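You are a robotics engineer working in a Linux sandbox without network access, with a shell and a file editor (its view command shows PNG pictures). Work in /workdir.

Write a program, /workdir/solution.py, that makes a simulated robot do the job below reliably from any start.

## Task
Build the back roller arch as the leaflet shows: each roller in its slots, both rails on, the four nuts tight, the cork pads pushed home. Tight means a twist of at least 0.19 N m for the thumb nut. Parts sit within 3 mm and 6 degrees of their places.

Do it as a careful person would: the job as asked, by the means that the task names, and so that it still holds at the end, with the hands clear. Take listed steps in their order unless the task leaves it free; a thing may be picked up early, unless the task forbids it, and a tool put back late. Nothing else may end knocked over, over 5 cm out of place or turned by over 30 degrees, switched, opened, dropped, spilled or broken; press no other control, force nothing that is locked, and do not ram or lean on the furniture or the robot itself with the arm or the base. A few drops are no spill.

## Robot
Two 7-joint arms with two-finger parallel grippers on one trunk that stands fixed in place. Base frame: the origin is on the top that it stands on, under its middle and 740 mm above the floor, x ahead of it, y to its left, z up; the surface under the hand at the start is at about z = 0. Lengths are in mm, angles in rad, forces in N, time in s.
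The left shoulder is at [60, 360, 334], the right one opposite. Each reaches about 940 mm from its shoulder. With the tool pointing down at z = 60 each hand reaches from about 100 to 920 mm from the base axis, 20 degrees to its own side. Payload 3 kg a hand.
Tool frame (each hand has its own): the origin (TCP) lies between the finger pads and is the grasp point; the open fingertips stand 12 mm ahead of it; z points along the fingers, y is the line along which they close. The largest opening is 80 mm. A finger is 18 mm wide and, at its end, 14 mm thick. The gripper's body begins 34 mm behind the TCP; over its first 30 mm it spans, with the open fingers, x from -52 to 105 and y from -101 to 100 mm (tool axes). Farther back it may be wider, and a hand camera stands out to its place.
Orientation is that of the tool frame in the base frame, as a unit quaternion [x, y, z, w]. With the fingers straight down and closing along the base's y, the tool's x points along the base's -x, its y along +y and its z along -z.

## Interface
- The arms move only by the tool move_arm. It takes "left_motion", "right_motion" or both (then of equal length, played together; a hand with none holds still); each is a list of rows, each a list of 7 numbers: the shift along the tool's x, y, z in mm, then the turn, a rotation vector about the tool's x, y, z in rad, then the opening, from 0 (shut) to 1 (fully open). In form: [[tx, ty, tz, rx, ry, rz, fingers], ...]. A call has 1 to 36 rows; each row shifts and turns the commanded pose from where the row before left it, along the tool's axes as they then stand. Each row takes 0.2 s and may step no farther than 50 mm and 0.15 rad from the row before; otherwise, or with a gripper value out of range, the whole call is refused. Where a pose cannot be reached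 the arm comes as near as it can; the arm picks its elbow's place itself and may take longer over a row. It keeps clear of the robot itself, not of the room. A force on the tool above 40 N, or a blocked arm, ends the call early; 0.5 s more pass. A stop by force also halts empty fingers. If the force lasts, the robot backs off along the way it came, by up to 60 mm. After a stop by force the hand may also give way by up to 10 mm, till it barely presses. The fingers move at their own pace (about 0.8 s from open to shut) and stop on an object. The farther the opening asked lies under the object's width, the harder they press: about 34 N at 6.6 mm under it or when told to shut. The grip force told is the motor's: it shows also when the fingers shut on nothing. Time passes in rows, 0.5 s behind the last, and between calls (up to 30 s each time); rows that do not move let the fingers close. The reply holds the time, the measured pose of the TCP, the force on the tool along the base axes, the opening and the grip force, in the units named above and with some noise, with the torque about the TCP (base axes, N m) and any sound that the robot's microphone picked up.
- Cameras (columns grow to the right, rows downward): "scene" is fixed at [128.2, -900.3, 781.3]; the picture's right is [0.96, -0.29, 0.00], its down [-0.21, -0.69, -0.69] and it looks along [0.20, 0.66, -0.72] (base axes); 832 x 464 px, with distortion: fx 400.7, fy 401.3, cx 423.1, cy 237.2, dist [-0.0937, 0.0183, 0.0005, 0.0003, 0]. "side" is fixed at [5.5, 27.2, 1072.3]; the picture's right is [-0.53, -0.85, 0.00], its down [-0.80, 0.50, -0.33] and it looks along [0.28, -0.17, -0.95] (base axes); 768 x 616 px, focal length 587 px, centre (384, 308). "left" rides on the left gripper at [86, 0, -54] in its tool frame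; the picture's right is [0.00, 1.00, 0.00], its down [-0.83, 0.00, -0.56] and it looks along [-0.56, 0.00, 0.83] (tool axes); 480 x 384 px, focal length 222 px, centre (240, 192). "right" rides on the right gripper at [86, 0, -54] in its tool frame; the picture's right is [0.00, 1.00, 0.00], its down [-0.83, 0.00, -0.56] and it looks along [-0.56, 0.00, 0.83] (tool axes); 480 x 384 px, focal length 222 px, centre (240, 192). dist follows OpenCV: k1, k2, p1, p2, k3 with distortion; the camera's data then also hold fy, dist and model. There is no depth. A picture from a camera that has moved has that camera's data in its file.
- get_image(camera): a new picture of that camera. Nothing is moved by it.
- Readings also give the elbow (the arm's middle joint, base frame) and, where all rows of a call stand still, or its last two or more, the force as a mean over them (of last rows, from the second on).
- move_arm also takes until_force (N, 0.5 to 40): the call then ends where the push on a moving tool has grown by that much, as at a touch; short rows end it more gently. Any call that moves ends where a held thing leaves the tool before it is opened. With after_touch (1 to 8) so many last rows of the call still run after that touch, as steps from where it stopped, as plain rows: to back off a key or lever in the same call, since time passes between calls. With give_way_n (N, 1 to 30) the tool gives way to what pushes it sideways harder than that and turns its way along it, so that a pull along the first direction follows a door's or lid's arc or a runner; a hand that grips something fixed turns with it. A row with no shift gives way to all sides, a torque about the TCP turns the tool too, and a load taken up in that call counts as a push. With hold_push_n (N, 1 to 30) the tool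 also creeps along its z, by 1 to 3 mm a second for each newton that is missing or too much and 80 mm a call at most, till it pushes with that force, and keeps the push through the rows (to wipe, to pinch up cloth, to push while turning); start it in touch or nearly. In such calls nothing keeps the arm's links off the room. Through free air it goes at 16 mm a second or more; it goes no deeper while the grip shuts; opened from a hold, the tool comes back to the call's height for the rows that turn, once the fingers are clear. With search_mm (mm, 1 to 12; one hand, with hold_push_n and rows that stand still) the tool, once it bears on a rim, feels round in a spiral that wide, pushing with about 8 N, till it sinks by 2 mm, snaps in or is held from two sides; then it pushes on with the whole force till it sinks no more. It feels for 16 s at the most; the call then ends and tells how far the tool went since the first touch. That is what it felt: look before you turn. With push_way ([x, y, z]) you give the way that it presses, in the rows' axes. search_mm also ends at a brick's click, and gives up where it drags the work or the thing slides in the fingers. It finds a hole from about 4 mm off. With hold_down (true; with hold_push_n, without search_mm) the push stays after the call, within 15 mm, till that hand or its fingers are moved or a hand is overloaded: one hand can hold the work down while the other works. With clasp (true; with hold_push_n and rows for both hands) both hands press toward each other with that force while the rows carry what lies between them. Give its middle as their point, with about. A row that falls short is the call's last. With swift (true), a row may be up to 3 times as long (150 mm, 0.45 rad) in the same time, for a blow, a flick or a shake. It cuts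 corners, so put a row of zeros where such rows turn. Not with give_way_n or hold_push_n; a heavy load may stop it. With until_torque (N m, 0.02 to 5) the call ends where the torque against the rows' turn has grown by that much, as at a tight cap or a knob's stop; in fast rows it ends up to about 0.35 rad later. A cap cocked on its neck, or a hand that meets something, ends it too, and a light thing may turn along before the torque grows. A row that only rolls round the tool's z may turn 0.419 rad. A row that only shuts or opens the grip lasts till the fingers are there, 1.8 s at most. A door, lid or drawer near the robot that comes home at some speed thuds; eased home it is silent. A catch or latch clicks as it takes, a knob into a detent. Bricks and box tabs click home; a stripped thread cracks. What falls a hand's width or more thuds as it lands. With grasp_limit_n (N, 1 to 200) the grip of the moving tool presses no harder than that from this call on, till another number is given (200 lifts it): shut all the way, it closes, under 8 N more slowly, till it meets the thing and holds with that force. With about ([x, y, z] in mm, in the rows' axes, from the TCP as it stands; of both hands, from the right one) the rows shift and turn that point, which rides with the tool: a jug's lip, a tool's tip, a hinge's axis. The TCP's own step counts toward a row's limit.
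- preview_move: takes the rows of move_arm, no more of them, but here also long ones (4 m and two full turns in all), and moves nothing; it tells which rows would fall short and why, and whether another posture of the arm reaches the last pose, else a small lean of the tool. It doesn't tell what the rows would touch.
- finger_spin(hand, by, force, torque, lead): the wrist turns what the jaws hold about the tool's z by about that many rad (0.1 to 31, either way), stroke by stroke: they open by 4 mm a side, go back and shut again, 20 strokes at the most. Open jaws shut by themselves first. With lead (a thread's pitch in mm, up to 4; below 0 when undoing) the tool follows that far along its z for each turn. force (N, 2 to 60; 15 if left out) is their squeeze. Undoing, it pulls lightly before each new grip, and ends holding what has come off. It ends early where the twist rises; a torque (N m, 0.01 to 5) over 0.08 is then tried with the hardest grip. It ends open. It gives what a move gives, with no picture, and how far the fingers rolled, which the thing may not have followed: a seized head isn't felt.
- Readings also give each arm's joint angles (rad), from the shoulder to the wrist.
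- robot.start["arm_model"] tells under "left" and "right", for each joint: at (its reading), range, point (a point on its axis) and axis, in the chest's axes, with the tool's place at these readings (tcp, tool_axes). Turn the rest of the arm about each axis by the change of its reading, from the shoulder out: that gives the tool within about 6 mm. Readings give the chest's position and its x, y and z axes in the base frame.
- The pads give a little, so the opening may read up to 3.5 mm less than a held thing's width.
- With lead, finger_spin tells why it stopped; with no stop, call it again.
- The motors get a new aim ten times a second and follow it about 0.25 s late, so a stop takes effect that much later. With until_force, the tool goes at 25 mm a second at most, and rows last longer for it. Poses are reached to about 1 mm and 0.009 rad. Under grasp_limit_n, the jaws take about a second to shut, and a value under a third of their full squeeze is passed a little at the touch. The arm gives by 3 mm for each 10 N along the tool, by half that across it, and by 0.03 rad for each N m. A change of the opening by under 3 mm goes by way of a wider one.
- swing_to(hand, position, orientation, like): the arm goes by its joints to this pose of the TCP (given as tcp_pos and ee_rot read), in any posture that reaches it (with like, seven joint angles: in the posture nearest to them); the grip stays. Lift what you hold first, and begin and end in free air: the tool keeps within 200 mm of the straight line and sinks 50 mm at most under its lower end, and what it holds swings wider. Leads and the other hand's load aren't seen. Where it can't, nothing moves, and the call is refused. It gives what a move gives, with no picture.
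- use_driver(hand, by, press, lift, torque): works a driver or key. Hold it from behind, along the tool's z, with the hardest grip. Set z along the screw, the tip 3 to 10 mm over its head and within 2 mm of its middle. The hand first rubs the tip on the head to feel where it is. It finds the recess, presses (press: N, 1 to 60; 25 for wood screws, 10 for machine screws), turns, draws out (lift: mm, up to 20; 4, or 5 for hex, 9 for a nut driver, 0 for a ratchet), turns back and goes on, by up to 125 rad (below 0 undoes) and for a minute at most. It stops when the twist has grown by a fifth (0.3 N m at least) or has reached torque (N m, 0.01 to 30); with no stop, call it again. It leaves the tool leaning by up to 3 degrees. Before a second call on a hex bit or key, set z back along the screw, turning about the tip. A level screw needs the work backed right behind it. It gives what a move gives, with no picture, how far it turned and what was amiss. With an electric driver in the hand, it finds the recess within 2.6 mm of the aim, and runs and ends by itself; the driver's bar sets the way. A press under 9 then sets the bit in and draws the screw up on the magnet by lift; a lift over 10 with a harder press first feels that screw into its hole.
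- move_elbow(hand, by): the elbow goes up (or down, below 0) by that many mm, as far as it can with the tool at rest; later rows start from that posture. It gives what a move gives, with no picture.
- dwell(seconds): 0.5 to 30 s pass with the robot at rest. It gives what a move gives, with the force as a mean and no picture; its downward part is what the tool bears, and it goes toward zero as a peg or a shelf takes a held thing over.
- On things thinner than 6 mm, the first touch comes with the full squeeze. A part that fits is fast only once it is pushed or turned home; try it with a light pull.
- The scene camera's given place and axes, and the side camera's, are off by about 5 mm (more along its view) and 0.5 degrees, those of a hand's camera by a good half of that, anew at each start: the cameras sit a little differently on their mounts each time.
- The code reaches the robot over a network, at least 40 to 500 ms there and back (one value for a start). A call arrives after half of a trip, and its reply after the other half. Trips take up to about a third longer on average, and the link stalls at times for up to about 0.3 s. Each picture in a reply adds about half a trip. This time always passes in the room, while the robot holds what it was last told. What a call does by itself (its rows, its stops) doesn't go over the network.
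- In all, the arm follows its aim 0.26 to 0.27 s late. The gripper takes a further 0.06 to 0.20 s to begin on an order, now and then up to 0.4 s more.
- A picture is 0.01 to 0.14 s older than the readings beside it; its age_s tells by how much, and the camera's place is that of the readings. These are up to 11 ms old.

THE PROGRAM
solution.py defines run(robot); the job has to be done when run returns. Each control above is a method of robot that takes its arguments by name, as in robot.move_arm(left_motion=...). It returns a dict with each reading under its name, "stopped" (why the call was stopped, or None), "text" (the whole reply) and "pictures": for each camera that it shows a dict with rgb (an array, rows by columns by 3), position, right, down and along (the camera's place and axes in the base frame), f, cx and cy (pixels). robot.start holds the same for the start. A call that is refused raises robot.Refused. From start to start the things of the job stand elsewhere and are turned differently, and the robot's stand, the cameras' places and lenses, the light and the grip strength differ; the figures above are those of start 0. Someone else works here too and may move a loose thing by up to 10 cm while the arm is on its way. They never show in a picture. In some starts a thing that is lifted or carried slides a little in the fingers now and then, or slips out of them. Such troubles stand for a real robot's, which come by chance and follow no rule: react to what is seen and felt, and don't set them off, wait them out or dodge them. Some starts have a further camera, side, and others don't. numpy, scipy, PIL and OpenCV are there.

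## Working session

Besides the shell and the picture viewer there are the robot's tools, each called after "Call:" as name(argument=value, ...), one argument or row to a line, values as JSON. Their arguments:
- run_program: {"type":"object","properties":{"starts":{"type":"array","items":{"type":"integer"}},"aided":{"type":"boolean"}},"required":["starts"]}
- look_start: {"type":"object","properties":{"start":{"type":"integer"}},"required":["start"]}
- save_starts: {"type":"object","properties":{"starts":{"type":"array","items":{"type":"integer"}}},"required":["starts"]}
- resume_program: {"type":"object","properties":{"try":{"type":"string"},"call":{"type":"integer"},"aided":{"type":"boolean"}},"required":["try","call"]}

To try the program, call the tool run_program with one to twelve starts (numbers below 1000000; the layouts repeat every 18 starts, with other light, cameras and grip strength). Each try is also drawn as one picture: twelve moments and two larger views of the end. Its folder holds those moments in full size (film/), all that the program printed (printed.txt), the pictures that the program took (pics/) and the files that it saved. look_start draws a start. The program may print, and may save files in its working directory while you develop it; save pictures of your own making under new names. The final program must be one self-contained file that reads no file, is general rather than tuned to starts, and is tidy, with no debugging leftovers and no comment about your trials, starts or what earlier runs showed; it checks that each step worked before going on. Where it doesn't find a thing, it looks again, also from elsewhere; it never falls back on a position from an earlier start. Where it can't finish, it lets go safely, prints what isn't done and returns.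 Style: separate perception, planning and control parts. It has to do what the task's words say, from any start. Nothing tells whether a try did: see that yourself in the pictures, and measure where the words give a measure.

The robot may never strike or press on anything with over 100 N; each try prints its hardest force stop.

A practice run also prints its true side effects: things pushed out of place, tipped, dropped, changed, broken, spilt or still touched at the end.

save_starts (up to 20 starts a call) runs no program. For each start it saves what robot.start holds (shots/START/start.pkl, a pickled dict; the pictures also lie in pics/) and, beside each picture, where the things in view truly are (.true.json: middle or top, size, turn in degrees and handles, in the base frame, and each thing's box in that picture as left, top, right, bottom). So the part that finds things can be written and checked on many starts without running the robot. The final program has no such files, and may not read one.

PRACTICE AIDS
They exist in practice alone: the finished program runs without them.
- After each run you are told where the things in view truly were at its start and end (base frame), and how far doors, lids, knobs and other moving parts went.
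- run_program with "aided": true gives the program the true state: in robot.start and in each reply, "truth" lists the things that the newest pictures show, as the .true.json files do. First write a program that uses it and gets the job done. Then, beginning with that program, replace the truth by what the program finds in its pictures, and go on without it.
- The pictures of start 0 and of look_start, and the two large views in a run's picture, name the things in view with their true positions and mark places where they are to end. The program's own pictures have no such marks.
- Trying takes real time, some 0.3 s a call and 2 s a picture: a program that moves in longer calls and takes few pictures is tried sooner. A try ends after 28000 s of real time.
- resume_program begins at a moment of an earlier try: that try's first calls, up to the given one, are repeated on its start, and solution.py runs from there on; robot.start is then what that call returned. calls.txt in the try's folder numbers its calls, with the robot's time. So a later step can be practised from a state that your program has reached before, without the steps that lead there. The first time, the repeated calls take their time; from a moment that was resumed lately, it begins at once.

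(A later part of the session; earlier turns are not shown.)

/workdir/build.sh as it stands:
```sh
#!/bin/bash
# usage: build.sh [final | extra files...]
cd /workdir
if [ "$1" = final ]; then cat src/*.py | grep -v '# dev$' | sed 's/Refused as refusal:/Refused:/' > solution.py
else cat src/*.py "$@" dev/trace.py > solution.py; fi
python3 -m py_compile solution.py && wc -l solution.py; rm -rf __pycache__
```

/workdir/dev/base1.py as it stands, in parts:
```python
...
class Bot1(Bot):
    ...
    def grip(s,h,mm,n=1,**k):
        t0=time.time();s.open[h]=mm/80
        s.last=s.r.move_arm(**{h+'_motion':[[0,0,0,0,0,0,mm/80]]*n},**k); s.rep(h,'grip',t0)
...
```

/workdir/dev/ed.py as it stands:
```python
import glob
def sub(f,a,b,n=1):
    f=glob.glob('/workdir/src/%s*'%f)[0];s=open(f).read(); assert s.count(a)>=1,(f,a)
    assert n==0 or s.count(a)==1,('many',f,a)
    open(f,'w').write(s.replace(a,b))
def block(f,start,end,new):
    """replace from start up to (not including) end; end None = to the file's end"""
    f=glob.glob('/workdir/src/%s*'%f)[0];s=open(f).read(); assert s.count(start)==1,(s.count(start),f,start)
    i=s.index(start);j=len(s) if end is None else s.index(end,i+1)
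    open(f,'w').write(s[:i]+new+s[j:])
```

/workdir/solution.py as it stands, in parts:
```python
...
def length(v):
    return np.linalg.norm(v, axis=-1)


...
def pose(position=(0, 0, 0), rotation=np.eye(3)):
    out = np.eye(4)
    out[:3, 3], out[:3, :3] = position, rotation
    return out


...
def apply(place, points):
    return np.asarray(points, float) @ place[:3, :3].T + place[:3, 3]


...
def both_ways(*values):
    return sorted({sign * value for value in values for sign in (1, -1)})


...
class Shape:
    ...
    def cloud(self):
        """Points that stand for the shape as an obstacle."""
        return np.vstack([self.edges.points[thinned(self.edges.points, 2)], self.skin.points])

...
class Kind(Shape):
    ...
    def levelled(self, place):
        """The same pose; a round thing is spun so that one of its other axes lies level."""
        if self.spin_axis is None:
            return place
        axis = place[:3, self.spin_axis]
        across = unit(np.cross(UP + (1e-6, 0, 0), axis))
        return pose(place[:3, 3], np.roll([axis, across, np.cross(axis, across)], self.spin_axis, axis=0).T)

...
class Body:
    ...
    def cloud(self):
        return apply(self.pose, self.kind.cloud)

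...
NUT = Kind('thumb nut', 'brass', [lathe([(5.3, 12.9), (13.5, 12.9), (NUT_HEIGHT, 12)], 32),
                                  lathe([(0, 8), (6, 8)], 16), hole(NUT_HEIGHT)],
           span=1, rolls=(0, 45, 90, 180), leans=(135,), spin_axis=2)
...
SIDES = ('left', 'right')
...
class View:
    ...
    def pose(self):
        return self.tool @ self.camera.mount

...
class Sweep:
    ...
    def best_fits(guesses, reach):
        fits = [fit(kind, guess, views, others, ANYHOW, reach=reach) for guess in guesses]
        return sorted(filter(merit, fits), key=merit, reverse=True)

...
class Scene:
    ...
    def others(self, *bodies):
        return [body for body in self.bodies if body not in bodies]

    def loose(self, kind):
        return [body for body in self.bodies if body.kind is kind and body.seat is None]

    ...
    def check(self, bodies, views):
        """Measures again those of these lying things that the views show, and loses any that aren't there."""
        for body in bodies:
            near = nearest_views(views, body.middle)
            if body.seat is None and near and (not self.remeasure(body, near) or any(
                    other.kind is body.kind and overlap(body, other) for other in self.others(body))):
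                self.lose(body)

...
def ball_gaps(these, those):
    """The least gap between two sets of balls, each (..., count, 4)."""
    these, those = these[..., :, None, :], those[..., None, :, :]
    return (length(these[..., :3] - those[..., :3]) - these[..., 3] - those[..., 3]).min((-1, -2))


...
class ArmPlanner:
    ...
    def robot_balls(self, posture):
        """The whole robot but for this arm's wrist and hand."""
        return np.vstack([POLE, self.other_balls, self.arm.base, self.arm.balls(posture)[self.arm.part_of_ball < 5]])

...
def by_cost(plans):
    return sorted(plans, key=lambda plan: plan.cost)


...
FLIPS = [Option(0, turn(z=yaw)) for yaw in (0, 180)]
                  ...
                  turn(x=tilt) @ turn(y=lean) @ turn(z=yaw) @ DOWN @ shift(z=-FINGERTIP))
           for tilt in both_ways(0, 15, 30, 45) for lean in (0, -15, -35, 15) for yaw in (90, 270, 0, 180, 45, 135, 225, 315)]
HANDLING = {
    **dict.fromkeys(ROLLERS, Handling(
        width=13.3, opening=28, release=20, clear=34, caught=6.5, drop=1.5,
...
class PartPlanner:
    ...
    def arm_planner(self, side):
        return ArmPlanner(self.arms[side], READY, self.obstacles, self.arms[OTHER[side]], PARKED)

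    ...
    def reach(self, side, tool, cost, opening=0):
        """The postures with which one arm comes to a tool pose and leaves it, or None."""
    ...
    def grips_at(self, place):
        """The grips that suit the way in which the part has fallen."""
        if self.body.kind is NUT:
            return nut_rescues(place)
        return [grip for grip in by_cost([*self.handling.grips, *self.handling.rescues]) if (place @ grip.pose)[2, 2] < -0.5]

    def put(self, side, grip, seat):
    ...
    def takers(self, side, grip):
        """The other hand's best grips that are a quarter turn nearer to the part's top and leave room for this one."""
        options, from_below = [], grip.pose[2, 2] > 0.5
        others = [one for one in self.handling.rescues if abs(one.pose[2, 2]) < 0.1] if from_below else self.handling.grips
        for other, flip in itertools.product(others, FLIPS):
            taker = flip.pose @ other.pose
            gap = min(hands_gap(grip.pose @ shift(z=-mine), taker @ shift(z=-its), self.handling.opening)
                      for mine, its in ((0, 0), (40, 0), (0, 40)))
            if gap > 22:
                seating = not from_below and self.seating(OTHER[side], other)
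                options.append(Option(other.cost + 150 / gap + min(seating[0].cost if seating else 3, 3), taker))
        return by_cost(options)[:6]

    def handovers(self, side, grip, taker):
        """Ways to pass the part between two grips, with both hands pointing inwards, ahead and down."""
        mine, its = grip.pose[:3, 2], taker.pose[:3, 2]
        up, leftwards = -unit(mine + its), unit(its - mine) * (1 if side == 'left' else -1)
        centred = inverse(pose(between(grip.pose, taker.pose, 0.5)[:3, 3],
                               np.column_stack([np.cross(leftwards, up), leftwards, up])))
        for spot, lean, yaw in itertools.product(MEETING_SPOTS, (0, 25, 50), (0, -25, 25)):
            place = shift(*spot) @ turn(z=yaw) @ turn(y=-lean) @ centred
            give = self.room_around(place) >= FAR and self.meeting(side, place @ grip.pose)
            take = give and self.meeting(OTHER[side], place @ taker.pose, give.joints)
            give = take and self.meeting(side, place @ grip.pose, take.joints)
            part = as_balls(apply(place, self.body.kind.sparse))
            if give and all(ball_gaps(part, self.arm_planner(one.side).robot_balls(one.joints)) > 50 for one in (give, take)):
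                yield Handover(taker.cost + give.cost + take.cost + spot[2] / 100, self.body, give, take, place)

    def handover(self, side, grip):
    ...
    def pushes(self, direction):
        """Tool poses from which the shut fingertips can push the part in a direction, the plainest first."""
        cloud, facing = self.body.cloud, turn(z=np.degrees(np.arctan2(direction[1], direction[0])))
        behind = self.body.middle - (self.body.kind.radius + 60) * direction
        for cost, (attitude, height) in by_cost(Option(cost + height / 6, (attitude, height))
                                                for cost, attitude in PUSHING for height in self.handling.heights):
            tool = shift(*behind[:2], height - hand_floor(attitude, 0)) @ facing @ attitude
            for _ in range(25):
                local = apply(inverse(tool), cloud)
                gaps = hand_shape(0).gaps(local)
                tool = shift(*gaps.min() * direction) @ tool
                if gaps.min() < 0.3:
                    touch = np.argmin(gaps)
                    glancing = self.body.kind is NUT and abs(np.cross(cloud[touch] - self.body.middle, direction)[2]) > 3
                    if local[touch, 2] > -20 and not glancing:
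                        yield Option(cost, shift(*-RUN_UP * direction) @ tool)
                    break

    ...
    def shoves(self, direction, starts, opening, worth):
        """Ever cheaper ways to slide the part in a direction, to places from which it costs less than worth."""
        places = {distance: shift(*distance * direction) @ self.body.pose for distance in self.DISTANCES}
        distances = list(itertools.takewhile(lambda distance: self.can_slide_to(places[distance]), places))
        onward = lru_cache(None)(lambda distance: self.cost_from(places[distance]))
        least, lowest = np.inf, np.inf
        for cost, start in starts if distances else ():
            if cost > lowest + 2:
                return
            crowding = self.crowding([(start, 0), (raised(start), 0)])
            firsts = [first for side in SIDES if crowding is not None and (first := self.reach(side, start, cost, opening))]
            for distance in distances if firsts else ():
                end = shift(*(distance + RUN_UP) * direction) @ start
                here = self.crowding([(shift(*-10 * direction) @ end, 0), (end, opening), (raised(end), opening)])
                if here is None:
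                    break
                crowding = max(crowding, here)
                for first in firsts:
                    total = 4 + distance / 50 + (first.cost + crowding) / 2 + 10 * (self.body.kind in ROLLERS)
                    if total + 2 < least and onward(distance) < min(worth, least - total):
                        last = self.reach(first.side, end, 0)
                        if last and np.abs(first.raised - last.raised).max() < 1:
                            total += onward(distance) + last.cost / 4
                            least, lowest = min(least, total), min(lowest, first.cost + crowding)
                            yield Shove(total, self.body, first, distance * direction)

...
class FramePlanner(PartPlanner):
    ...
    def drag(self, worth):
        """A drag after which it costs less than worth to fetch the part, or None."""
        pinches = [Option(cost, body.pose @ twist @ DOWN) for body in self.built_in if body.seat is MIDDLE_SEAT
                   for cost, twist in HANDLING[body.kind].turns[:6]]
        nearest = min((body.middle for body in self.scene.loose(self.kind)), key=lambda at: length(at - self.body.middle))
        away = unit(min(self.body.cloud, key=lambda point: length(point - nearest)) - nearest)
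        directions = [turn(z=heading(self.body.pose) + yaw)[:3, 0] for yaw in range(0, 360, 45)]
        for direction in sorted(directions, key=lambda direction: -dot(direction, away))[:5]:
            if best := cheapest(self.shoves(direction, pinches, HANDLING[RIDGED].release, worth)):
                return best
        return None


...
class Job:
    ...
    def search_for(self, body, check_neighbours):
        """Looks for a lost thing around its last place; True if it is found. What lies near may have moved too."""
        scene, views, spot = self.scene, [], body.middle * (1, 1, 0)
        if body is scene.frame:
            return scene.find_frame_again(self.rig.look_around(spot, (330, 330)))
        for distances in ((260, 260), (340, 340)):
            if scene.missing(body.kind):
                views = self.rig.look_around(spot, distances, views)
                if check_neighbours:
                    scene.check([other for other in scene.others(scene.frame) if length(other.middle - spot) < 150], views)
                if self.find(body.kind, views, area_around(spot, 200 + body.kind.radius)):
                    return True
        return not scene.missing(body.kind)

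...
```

```bash
cd /workdir && for r in 270,280 368,374 420,432 598,606 648,671; do sed -n ${r}p src/40_perception.py; echo ......; done
```

```text
    def __init__(self, views, area, others, cell=CELL, beneath=()):
        self.origin, self.cell, self.layers = np.array(area[0], float), cell, {}
        self.size = np.maximum((np.array(area[1]) - self.origin) / cell, 1).astype(int)
        self.xs, self.ys = (np.float32(start + cell * np.arange(count)) for start, count in zip(self.origin, self.size))
        self.views = [(view, view.cover([body for body in others if body not in beneath])) for view in views]
        self.stacked = bool(beneath)
        if self.stacked:
            self.views = [(view, np.where(cover < 0, view.cover(beneath), np.float32(1e4))) for view, cover in self.views]

    def warps(self, colour, z):
        """For each view: the map of a colour, the map of the hidden heights, and each cell's depth in the view."""
......
    """The upright things of a kind that the views show in an area, apart from those known, the surest first."""
    fits = []
    for score, guess in Sweep(views, area, others).guesses(kind, kind.rest, count + 4):
        found = fit_lying(kind, guess, nearest_views(views, guess[:3, 3]), others)
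        note('   cand', found.body, 'score', score, 'sup', found.support, 'col', found.colour, 'spr', found.spread)  # dev
        fits.append((score + 2 * quality(found), found))
    accepted = []
......
    for roll, guesses in stray_guesses(kind, views, others, area_around(spot, 40 + kind.radius / 2), 12, 1):
        yaws = range(0, 360, 45 if kind is NUT else 180) if roll % 180 and kind is not RAIL else (0,)
        for _, guess in guesses[:max(2, 8 // len(yaws))]:
            middle = Body(kind, guess).middle
            starts += [shift(*middle) @ turn(z=yaw) @ shift(*-middle) @ guess for yaw in yaws]
    about = shift(*kind.middle)
    nudges = [about @ turn(x=roll) @ inverse(about) for roll in ((0,) if kind in ROLLERS else both_ways(0, 25))]
    nudges += [shift(x) for x in both_ways(RIDGE_PITCH) if kind is not NUT]
    fits = best_fits([kind.levelled(found.body.pose) @ nudge for found in best_fits(starts, 9)[:4] for nudge in nudges], 6)
    for found in fits[:4]: note('   cand', found.body, 'sup', found.support, 'col', found.colour, 'spr', found.spread)  # dev
    if not fits:
        return None
    place = fits[0].body.pose = kind.levelled(fits[0].body.pose)
......

    def add_stray(self, kind, views, spot):
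        """Adds a part that lies near a spot in any way; False if there is none. Clutter may look like one."""
        found = fit_stray(kind, views, self.bodies, spot)
        if found: note('stray', found.body, 'tilt', angle(found.body.pose[:3, 2], UP), 'q%.2f' % quality(found), 's%.1f' % found.spread, versus(found.body, views))  # dev
        if found and found.spread < 2 and quality(found) > (SURE if self.room.is_bare(found.body.middle) else CERTAIN):
            self.add(found.body)
            return True
        self.false_traces.append(spot)
......
                         key=quality)
            note('  nudged', quality(found), quality(nudged))  # dev
            found = nudged if quality(nudged) > max(quality(found), SURE) + 0.08 and nudged.spread < 3 else found
        note('  fit', found.body, 'moved', difference(body.pose, found.body.pose), 'sup', found.support, 'col', found.colour, 'spr', found.spread, versus(found.body, views))  # dev
        as_expected = np.all(np.less(difference(body.pose, found.body.pose), (2.5, 2.5)))
        if quality(found) < (LIKELY if as_expected else SURE):
            return False
        body.pose = found.body.pose
        self.move_frame(self.frame.pose)
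        return True

    def find_frame_again(self, views):
        """Finds the frame near its last place, with all that is built into it; True if it is there."""
        old, standing = self.frame.pose, [body for body in self.others(self.frame) if body.seat is None]
        built_in = [apply(body.seat, piece) for body in self.others(self.frame, *standing) for piece in body.kind.pieces]
        whole = Kind('arch', 'any part', FRAME.pieces + built_in)
        sweep = Sweep(views, area_around(old[:3, 3], 380), [])
        guesses = [guess @ turn(z=yaw + 180 * (difference(old, guess)[1] > 90))
                   for _, guess in sweep.guesses(whole, whole.rest, 3) for yaw in (0, -4, 4)]
        found = max((fit(whole, guess, views, standing, reach=9) for guess in [old, *guesses]), key=quality)
        note('  frame again', found.body, found.support, found.colour)  # dev
        if quality(found) > SURE:
            self.move_frame(found.body.pose)
        return self.remeasure(self.frame, views)
......
```

```bash
cd /workdir/dev && cat > /tmp/e1.py <<'EOF'
from ed import *
sub('40', """            self.views = [(view, np.where(cover < 0, view.cover(beneath), np.float32(1e4))) for view, cover in self.views]
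""", """            self.views = [(view, np.where(cover < 0, view.cover(beneath), np.float32(1e4)))
                          for view, cover in self.views]
""")
sub('40', """    fits = best_fits([kind.levelled(found.body.pose) @ nudge for found in best_fits(starts, 9)[:4] for nudge in nudges], 6)
""", """    rough = [kind.levelled(found.body.pose) for found in best_fits(starts, 9)[:4]]
    fits = best_fits([place @ nudge for place in rough for nudge in nudges], 6)
""")
sub('40', """        built_in = [apply(body.seat, piece) for body in self.others(self.frame, *standing) for piece in body.kind.pieces]
""", """        built_in = [apply(body.seat, piece)
                    for body in self.others(self.frame, *standing) for piece in body.kind.pieces]
""")
sub('55', """           for tilt in both_ways(0, 15, 30, 45) for lean in (0, -15, -35, 15) for yaw in (90, 270, 0, 180, 45, 135, 225, 315)]
""", """           for tilt in both_ways(0, 15, 30, 45) for lean in (0, -15, -35, 15)
           for yaw in (90, 270, 0, 180, 45, 135, 225, 315)]
""")
sub('55', """        return [grip for grip in by_cost([*self.handling.grips, *self.handling.rescues]) if (place @ grip.pose)[2, 2] < -0.5]
""", """        grips = by_cost([*self.handling.grips, *self.handling.rescues])
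        return [grip for grip in grips if (place @ grip.pose)[2, 2] < -0.5]
""")
sub('55', """        others = [one for one in self.handling.rescues if abs(one.pose[2, 2]) < 0.1] if from_below else self.handling.grips
        for other, flip in itertools.product(others, FLIPS):
""", """        from_side = [one for one in self.handling.rescues if abs(one.pose[2, 2]) < 0.1]
        for other, flip in itertools.product(from_side if from_below else self.handling.grips, FLIPS):
""")
sub('55', """            if give and all(ball_gaps(part, self.arm_planner(one.side).robot_balls(one.joints)) > 50 for one in (give, take)):
""", """            if give and all(ball_gaps(part, self.arm_planner(one.side).robot_balls(one.joints)) > 50
                            for one in (give, take)):
""")
sub('55', """                    glancing = self.body.kind is NUT and abs(np.cross(cloud[touch] - self.body.middle, direction)[2]) > 3
                    if local[touch, 2] > -20 and not glancing:
""", """                    off_centre = abs(np.cross(cloud[touch] - self.body.middle, direction)[2])
                    if local[touch, 2] > -20 and (self.body.kind is not NUT or off_centre <= 3):
""")
sub('55', """            firsts = [first for side in SIDES if crowding is not None and (first := self.reach(side, start, cost, opening))]
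""", """            firsts = [first for side in SIDES
                      if crowding is not None and (first := self.reach(side, start, cost, opening))]
""")
sub('55', """        nearest = min((body.middle for body in self.scene.loose(self.kind)), key=lambda at: length(at - self.body.middle))
""", """        nearest = min(self.scene.loose(self.kind), key=lambda body: length(body.middle - self.body.middle)).middle
""")
sub('80', """                    scene.check([other for other in scene.others(scene.frame) if length(other.middle - spot) < 150], views)
""", """                    scene.check([near for near in scene.others(scene.frame) if length(near.middle - spot) < 150], views)
""")
EOF
python3 /tmp/e1.py 2>&1 || (cp /tmp/e1.py e1.py && python3 e1.py; rm e1.py); cd .. && ./build.sh final && awk 'length>120 {print FNR": "length}' solution.py; ./build.sh; cat /tmp/a.txt /tmp/b.txt
```

```text
Traceback (most recent call last):
  File "/tmp/e1.py", line 1, in <module>
    from ed import *
ModuleNotFoundError: No module named 'ed'
2696 solution.py
2773 solution.py
```

```bash
cd /workdir && cat src/60_control.py; cat dev/ev.sh; cat dev/trace.py
```

```text
# ======================================================================================
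# Control
# ======================================================================================

class Link:
    """The calls to the robot, and its newest readings."""

    def __init__(self, robot):
        self.robot, self.readings = robot, robot.start

    def call(self, name, **arguments):
        """Runs one control; False if it was refused."""
        try:
            self.readings = getattr(self.robot, name)(**arguments)
        except self.robot.Refused as refusal:
            note('REFUSED', name, refusal)  # dev
            return False
        return True


class Hand:
    """Drives one arm and its gripper. It keeps track of the commanded pose, from which rows are counted."""

    def __init__(self, link, side):
        self.link, self.side = link, side
        self.aim, self.opening = self.tool, min(self.gap, WIDEST)

    def read(self, name):
        return np.array(self.link.readings[f'{self.side}_{name}'], float)

    @property
    def tool(self):
        return pose(self.read('tcp_pos'), Rotation.from_quat(self.read('ee_rot')).as_matrix())

    @property
    def joints(self):
        return self.read('joint angles')

    @property
    def gap(self):
        return float(self.read('finger_gap'))

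    @property
    def stopped(self):
        return bool(self.link.readings['stopped'])

    def row(self, step=(0, 0, 0), rotation=(0, 0, 0)):
        return [*map(float, step), *map(float, rotation), self.opening / WIDEST]

    def row_to(self, target):
        """One row to a pose. The robot rounds shifts to 0.1 mm, so the aim follows the rounded row."""
        step, rotation = apply(inverse(self.aim), target[:3, 3]).round(1), rotation_between(self.aim, target)
        self.aim = pose(apply(self.aim, step), target[:3, :3])
        return self.row(step, rotation.round(6))

    def rows_to(self, target, step=40.0, turn_step=8.0):
        """The rows of a straight move."""
        start, count = self.aim, int(max(np.divide(difference(self.aim, target), (step, turn_step)))) + 1
        return [self.row_to(between(start, target, (i + 1) / count)) for i in range(count)]

    def play(self, rows, **options):
        """Runs rows; True if they ran to their end."""
        for first in range(0, len(rows), 36):
            done = self.link.call('move_arm', **{f'{self.side}_motion': rows[first:first + 36]}, **options)
            if not done or self.stopped or 'reach' in self.link.readings['text']:
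                self.aim = self.tool
                return False
        return True

    def move(self, target, step=40.0, **options):
        """Goes straight to a pose; True if it got there."""
        return self.play(self.rows_to(target, step), **options)

    def creep(self, target, force=5.0, speed=25.0):
        """Goes slowly straight to a pose; False if the tool met something on the way."""
        start, way = self.aim, target[:3, 3] - self.aim[:3, 3]
        if self.move(target, step=speed / 5, until_force=force):
            return True
        self.aim = between(start, target, dot(self.tool[:3, 3] - start[:3, 3], unit(way)) / max(length(way), 1))
        return False

    def follow(self, tools):
        """Goes through a series of poses; True if it got to the last."""
        return self.play([row for tool in tools for row in self.rows_to(tool)])

    def roll_rows(self, roll, step=0.31):
        """The rows that roll the tool by so many rad about its z."""
        count = int(abs(roll) / step) + 1
        return [self.row_to(self.aim @ turn(z=np.degrees(roll / count))) for _ in range(count)]

    def roll_until(self, roll, torque, step):
        """Rolls the tool about its z; True if it was stopped because the twist grew by so many N m."""
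        return (not self.play(self.roll_rows(roll, step), until_torque=torque)
                and 'torque' in str(self.link.readings['stopped']))

    def rest(self, rows=1):
        self.play([self.row()] * rows)

    def open_to(self, opening):
        if opening != self.opening:
            self.opening = opening
            self.rest()

    def withdraw(self, opening):
        """Opens the fingers and takes them away from what was between them."""
        self.open_to(opening)
        start = self.aim
        self.play(self.rows_to(backed(start, 0), step=6) + self.rows_to(backed(start), step=15))

    def swing(self, target, joints):
        """Goes by the joints to a pose, in the given posture; False if the robot declines."""
        done = self.link.call('swing_to', hand=self.side, position=target[:3, 3].tolist(), like=joints.tolist(),
                              orientation=Rotation.from_matrix(target[:3, :3]).as_quat().tolist())
        if done:
            self.aim = self.tool if self.stopped else target
        return done

    def picture(self):
        """A picture from this hand's camera, once the arm has settled."""
        self.rest()
        return self.link.robot.get_image(camera=self.side)['pictures'][self.side]


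class Setback(Exception):
    """A move didn't work out as planned."""


class Bump(Setback):
    """An arm has met something where nothing was known to be."""


Load = namedtuple('Load', 'side body in_hand')


class Rig:
    """Both arms at work in the scene: they travel round the things and each other, carry a part and take views."""

    def __init__(self, robot, scene):
        self.link, self.scene, self.load = Link(robot), scene, None
        self.hands = {side: Hand(self.link, side) for side in SIDES}
        self.arms = {side: Arm(robot.start['arm_model'][side], robot.start['chest position']) for side in SIDES}
        self.random = np.random.default_rng(0)

    def take(self, side, body, tool):
        """Notes that a hand, at this pose, holds a body as that lies now."""
        self.load = Load(side, body, inverse(tool) @ body.pose)

    def check_load(self):
        """Keeps the carried part's pose up to date, and notices when it has left the fingers."""
        if self.load:
            side, body, in_hand = self.load
            body.pose = self.hands[side].tool @ in_hand
            if not is_held(body.kind, in_hand, self.hands[side].gap):
                self.hands[side].rest(3)
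            if self.hands[side].gap < 3:
                self.load = None
                self.scene.lose(body)
                raise Setback(f'a {body.kind.name} slipped out of the fingers')

    def planner(self, side):
        carried = [self.load.body] if self.load and self.load.side == side else []
        return ArmPlanner(self.arms[side], self.hands[side].joints, Obstacles(self.scene.clouds(*carried)),
                          self.arms[OTHER[side]], self.hands[OTHER[side]].joints)

    def bulk(self, side):
        """Points in a tool's frame that its load may take up; a rail can tip between the fingers."""
        if not self.load or self.load.side != side:
            return np.zeros((0, 3))
        kind = self.load.body.kind
        points = np.vstack([apply(turn(y=pitch) @ self.load.in_hand, kind.sparse)
                            for pitch in ((0, -6, 6) if kind is RAIL else (0,))])
        return points[thinned(points, 8)]

    def travel(self, side, tool, joints):
        """Brings a hand to a pose in a given posture; False if no way was found."""
        hand, arm = self.hands[side], self.arms[side]
        for _ in range(3):
            path = route(self.planner(side), joints, hand.gap, self.bulk(side), self.random)
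            if path is None:
                note('no route', side, tool)  # dev
                return False
            for posture in path:
                target = tool if posture is joints else arm.tool(posture)
                if not hand.swing(target, posture):
                    leg = np.linspace(hand.joints, posture, 2 + int(np.abs(posture - hand.joints).max() / 0.1))
                    hand.follow([*arm.tool(leg[1:-1]), target])
                if hand.stopped:
                    self.check_load()
                    raise Bump('an arm was stopped on its way')
                self.check_load()
                if difference(hand.tool, target)[0] > 5 or np.abs(hand.joints - posture).max() > 0.8:
                    break
            else:
                return True
        return False

    def park(self, side):
        return (np.abs(PARKED - self.hands[side].joints).max() < 0.25
                or self.travel(side, self.arms[side].tool(PARKED), PARKED))

    def make_room(self, side):
        """Takes the other arm out of this one's way."""
        if not self.park(OTHER[side]):
            self.park(side)
            self.park(OTHER[side])

    def view(self, side):
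        hand, arm, other = self.hands[side], self.arms[side], self.arms[OTHER[side]]
        picture = hand.picture()
        balls = np.vstack([POLE, arm.base, arm.balls(hand.joints)[arm.part_of_ball < 5],
                           other.base, other.balls(self.hands[OTHER[side]].joints)])
        view = View(self.scene.cameras[side], picture, hand.read('tcp_pos'), hand.gap, balls)
        view.truth = picture.get('truth')  # dev
        self.check_load()
        self.scene.notice_gaps(view, self.load and self.load.body)
        return view

    def look(self, side, target, distance, unlike=(), slants=(0, 22, 40)):
        """A list with a view of the target that differs from those given; empty if the hand can't get one."""
        viewpoints = self.planner(side).viewpoints(np.asarray(target, float), distance, self.hands[side].gap,
                                                   [view.tool for view in unlike], slants)
        return next(([self.view(side)] for tool, joints in viewpoints[:3] if self.travel(side, tool, joints)), [])

    def glance(self, target):
        """Views from those hands that are near a target already."""
        return [self.view(side) for side in SIDES if length(self.hands[side].tool[:3, 3] - target) < 400]

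    def look_around(self, target, distances, views=(), slants=(0, 22, 40)):
        """Adds views of a target from several sides, by the empty hand or else by the one that is placed better."""
        views, fresh, loaded = list(views), [], self.load and self.load.side
        awkward = {side: abs(length(target[:2] - self.arms[side].shoulder[:2]) - 420) for side in SIDES}
        for side in sorted(SIDES, key=lambda side: (side == loaded, awkward[side])):
            if not fresh:
                if OTHER[side] != loaded:
                    self.make_room(side)
                for distance in distances:
                    fresh += self.look(side, target, distance, views + fresh, slants)
        return views + fresh
#!/bin/bash
for d in /workdir/runs/$1; do echo "== $(basename $d)"; grep -E "DROP|SETBACK|stray|PLAN|${2:-Traceback}" $d/log.txt | cut -d' ' -f2- | sed -E 's/ roller//; s/thumb //; s/cork //; s/ -?0.0 -?0.0>/>/g; s/  */ /g; s/Transfer //; s/(<|[0-9] |\|)(-?[0-9]+)\.[0-9]+/\1\2/g; s/(<|[0-9] |\|)(-?[0-9]+)\.[0-9]+([ |>])/\1\2\3/g; s/ slipped.*/ slipped/' | awk '{k=$0; sub(/^#[0-9]+/,"",k); if(k!=p) print; p=k}' | cut -c1-${W:-130}; done


# ---- development wrapper (not part of the final program) ----
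import pickle as _pickle, time as _time, traceback as _tb
np.set_printoptions(precision=2, suppress=True, linewidth=200)
_LOG = open('log.txt', 'w'); _NOW = [0.0, 0]
def _fmt(a):
    if isinstance(a, np.ndarray) and a.shape == (4, 4):
        return '<%.1f %.1f %.1f|%.1f %.1f %.1f>' % (*a[:3, 3], *Rotation.from_matrix(a[:3, :3] @ (DOWN[:3, :3] if a[2, 2] < -0.2 else np.eye(3))).as_euler('ZYX', degrees=True))
    if isinstance(a, Body): return a.kind.name + _fmt(a.pose)
    if isinstance(a, (float, np.floating)): return '%.2f' % a
    if isinstance(a, (list, tuple)): return '[' + ' '.join(map(_fmt, a)) + ']'
    return str(a)
def note(*a): print('%.0f #%d' % tuple(_NOW), *map(_fmt, a), file=_LOG, flush=True)
_TK = {'frame': 'arch frame', 'rail': 'curved rail'}
def versus(body, views):
    ts = [t for v in views for t in (getattr(v, 'truth', None) or []) if t['name'] == _TK.get(body.kind.name, body.kind.name)]
    if not ts: return ''
    t = min(ts, key=lambda t: length(body.middle - t['centre']))
    dy = (heading(body.pose) - t['yaw'] + 45) % 90 - 45 if body.kind is not NUT else 0
    return 'ERR %s yaw %.1f tilt %s' % ((body.middle - t['centre']).round(1), dy, t.get('tilt'))
def note_plan(job, p):
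    S = job.scene
    if not hasattr(note_plan, 'f'): note_plan.f = open('scenes.pkl', 'wb'); _pickle.dump({k: v for k, v in vars(S.room).items() if k != 'cloud'}, note_plan.f)
    _pickle.dump((_NOW[1], [(b.kind.name, b.pose, b.seat) for b in S.bodies], {s: (c.mount, c.tints) for s, c in S.cameras.items()}), note_plan.f); note_plan.f.flush()
    if p is None: return
    if isinstance(p, Shove): note('PLAN shove', p.body, p.start.side, p.start.tool, p.way.round(), p.start.opening, p.cost)
    elif isinstance(p, Handover): note('PLAN handover', p.give.side, p.give.tool, p.take.tool, p.cost)
    elif not p.put: note('PLAN rescue', p.body, p.pick.side, p.pick.tool, p.cost)
    else: note('PLAN', type(p).__name__, p.body, p.put.side, p.pick and p.pick.tool, '->', 'aside' if p.seat is None else p.seat[:2, 3], p.put.tool, p.cost)
class _Traced:
    def __init__(s, robot):
        s.r = robot; s.start = robot.start; s.Refused = robot.Refused; s.f = open('trace.pkl', 'wb'); s.c = open('moves.txt', 'w')
        _pickle.dump(('start', {}, {k: v for k, v in robot.start.items() if k != 'pictures'}), s.f)
    def __getattr__(s, name):
        def call(**k):
            _NOW[1] += 1; t0 = _time.time()
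            try: r = getattr(s.r, name)(**k)
            except s.r.Refused as e:
                _pickle.dump((name, k, str(e)), s.f); raise
            keep = dict(r)
            if name == 'get_image':
                for p in r['pictures'].values(): p['truth'] = r.get('truth')
                keep['pictures'] = {c: dict(p, rgb=cv2.imencode('.png', p['rgb'])[1]) for c, p in r['pictures'].items()}
            elif 't' in r:
                _NOW[0] = r['t']; h = k.get('hand') or ('left' if 'left_motion' in k else 'right')
                say = [l for l in r['text'].split('\n') if not l.startswith(('left_', 'right_', 'chest', 't:', 'left joints', 'right joints', 'stops so', 'truth'))]
                print('%.0f #%d' % tuple(_NOW), name[:5], h[0], len(k.get(h + '_motion', [])), _fmt(pose(r[h + '_tcp_pos'], Rotation.from_quat(r[h + '_ee_rot']).as_matrix())), 'F', r[h + '_force'], 'M', r[h + '_wrist_torque'], 'gap', r[h + '_finger_gap'], '%.1fs' % (_time.time() - t0), *[x[:130] for x in say], file=s.c, flush=True)
            _pickle.dump((name, k, keep), s.f); s.f.flush()
            return r
        return call
_run = run
def run(robot):
    t0, c0 = _time.time(), _time.process_time()
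    try: _run(_Traced(robot))
    except Exception:
        note(_tb.format_exc()); raise SystemExit('CRASH ' + _tb.format_exc()[-200:])
    finally: note('real', _time.time() - t0, 'cpu', _time.process_time() - c0)
```

```bash
cd /workdir && for i in $(seq 56); do pgrep -f t23.py >/dev/null || break; sleep 10; done; cut -c1-220 /tmp/all23.txt | tail -40
```

```text
0 |rid r0 r2 r6 |bal l4 r6 |smo r4 l11 |rai l6 shr100 l9 |thu r1 r2 r2 asr8 [rput m25 n4] l2 |cor r4 l4 54s routes 13s 43 95
1 |rid r0 r2 r6 |bal r3 r6 |smo r4 l4 |rai l9 shr40 l9 |thu r1 r2 r2 asl13 l2 |cor l2 shr60 l3 54s routes 12s 42 93
2 |rid r0 l1 l2 |bal l3 r4 |smo r4 r8 |rai l6 r11 |thu r2 r2 r2 l2 |cor asl12 [lput m14 n2] l3 [lput m14 n2] asl12 [lput m14 n2] r3 44s routes 19s 41 93
3 |rid r1 r2 r11 |bal l3 l10 |smo l4 r9 |rai l6 l9 |thu r1 r2 r2 asr12 l4 |cor l2 l3 45s routes 12s 38 78
4 |rid l1 r2 r3 |bal l3 l4 |smo r4 r5 |rai r6 shr60 r8 |thu r1 r2 r6 asl12 l3 |cor l3 [lput m25 n2] l3 48s routes 14s 37 80
5 |rid r0 l3 r7 |bal l5 asl15 l3 |smo r4 r6 |rai l6 asr24 asr24 shr220 r6 [rput m25 n2] |thu r1 r1 r2 asr8 l2 |cor l2 asl13 l3 94s routes 14s 49 103
6 |rid r1 l1 r5 |bal l5 [lput m14 n2] r7 |smo l4 r6 |rai shl40 l6 shr20 l10 |thu r1 r2 r2 shr20 asr28 r16 |cor r3 r5 97s routes 12s 46 87
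7 |rid r0 r2 r10 |bal r4 l4 |smo r4 l4 |rai l6 shr140 l8 |thu r1 r2 r2 [rput m25 n2] l3 |cor l2 r5 50s routes 13s 40 87
8 |rid r0 r2 r7 |bal l3 l6 |smo l4 r6 |rai l7 shr140 l8 |thu r1 r2 r2 asr18 l2 |cor r3 r5 60s routes 13s 42 92
9 |rid r0 r1 l7 |bal r5 l7 |smo l4 r6 |rai l6 shr120 l7 [lput m25 n3] |thu r1 r2 r2 asr10 l2 |cor l2 r6 57s routes 13s 44 96
10 |rid r0 r1 r4 |bal r5 asr15 r3 |smo r4 l4 |rai l10 shr80 l7 |thu r1 r2 asr13 r2 asr18 l4 |cor asl10 l2 shr80 l3 63s routes 15s 48 106
11 |rid r1 r2 l2 |bal r4 r4 |smo r4 r4 |rai shl100(20s) l6 asl26 shr280 l6 |thu r2 r2 asr10 [rput m25 n2] l2 [rpark m25 n2] asr21 r12 |cor l3 r7 101s routes 15s 49 101
12 |rid r1 r8 shr40 r4 |bal l4 l4 |smo r4 r7 |rai l7 shr120 l7 |thu r1 r1 r2 asr8 l2 |cor l2 l3 52s routes 12s 42 89
13 |rid r0 r1 l2 |bal l3 l5 |smo r4 r9 |rai shr20 l6 shr20 l7 |thu r1 r2 r2 l3 |cor shl40 l3 shl20 [l m25 n2] l3 [lpick m25 n3] 55s routes 12s 42 90
14 |rid r1 r1 r10 |bal l3 l6 |smo r5 l5 [lpick m25 n2] |rai r6 l6 |thu r1 r2 r2 asr7 l2 |cor l2 l3 44s routes 11s 40 78
15 |rid r1 r2 r3 |bal r4 r5 |smo r4 r5 |rai asl16 r6 shr140 l7 |thu r1 r2 r2 r15 |cor l3 shl40 r4 80s routes 15s 41 85
16 |rid r1 l4 r7 |bal l4 l6 |smo r4 r8 |rai r6 l7 |thu r1 r2 r6 asr14 l2 |cor r3 l10 53s routes 12s 42 89
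17 |rid r0 r4 r9 |bal l3 l11 |smo l4 r7 |rai l6 shr80 l7 |thu r1 r2 r6 asr7 l2 |cor l2 l3 57s routes 12s 41 85
```

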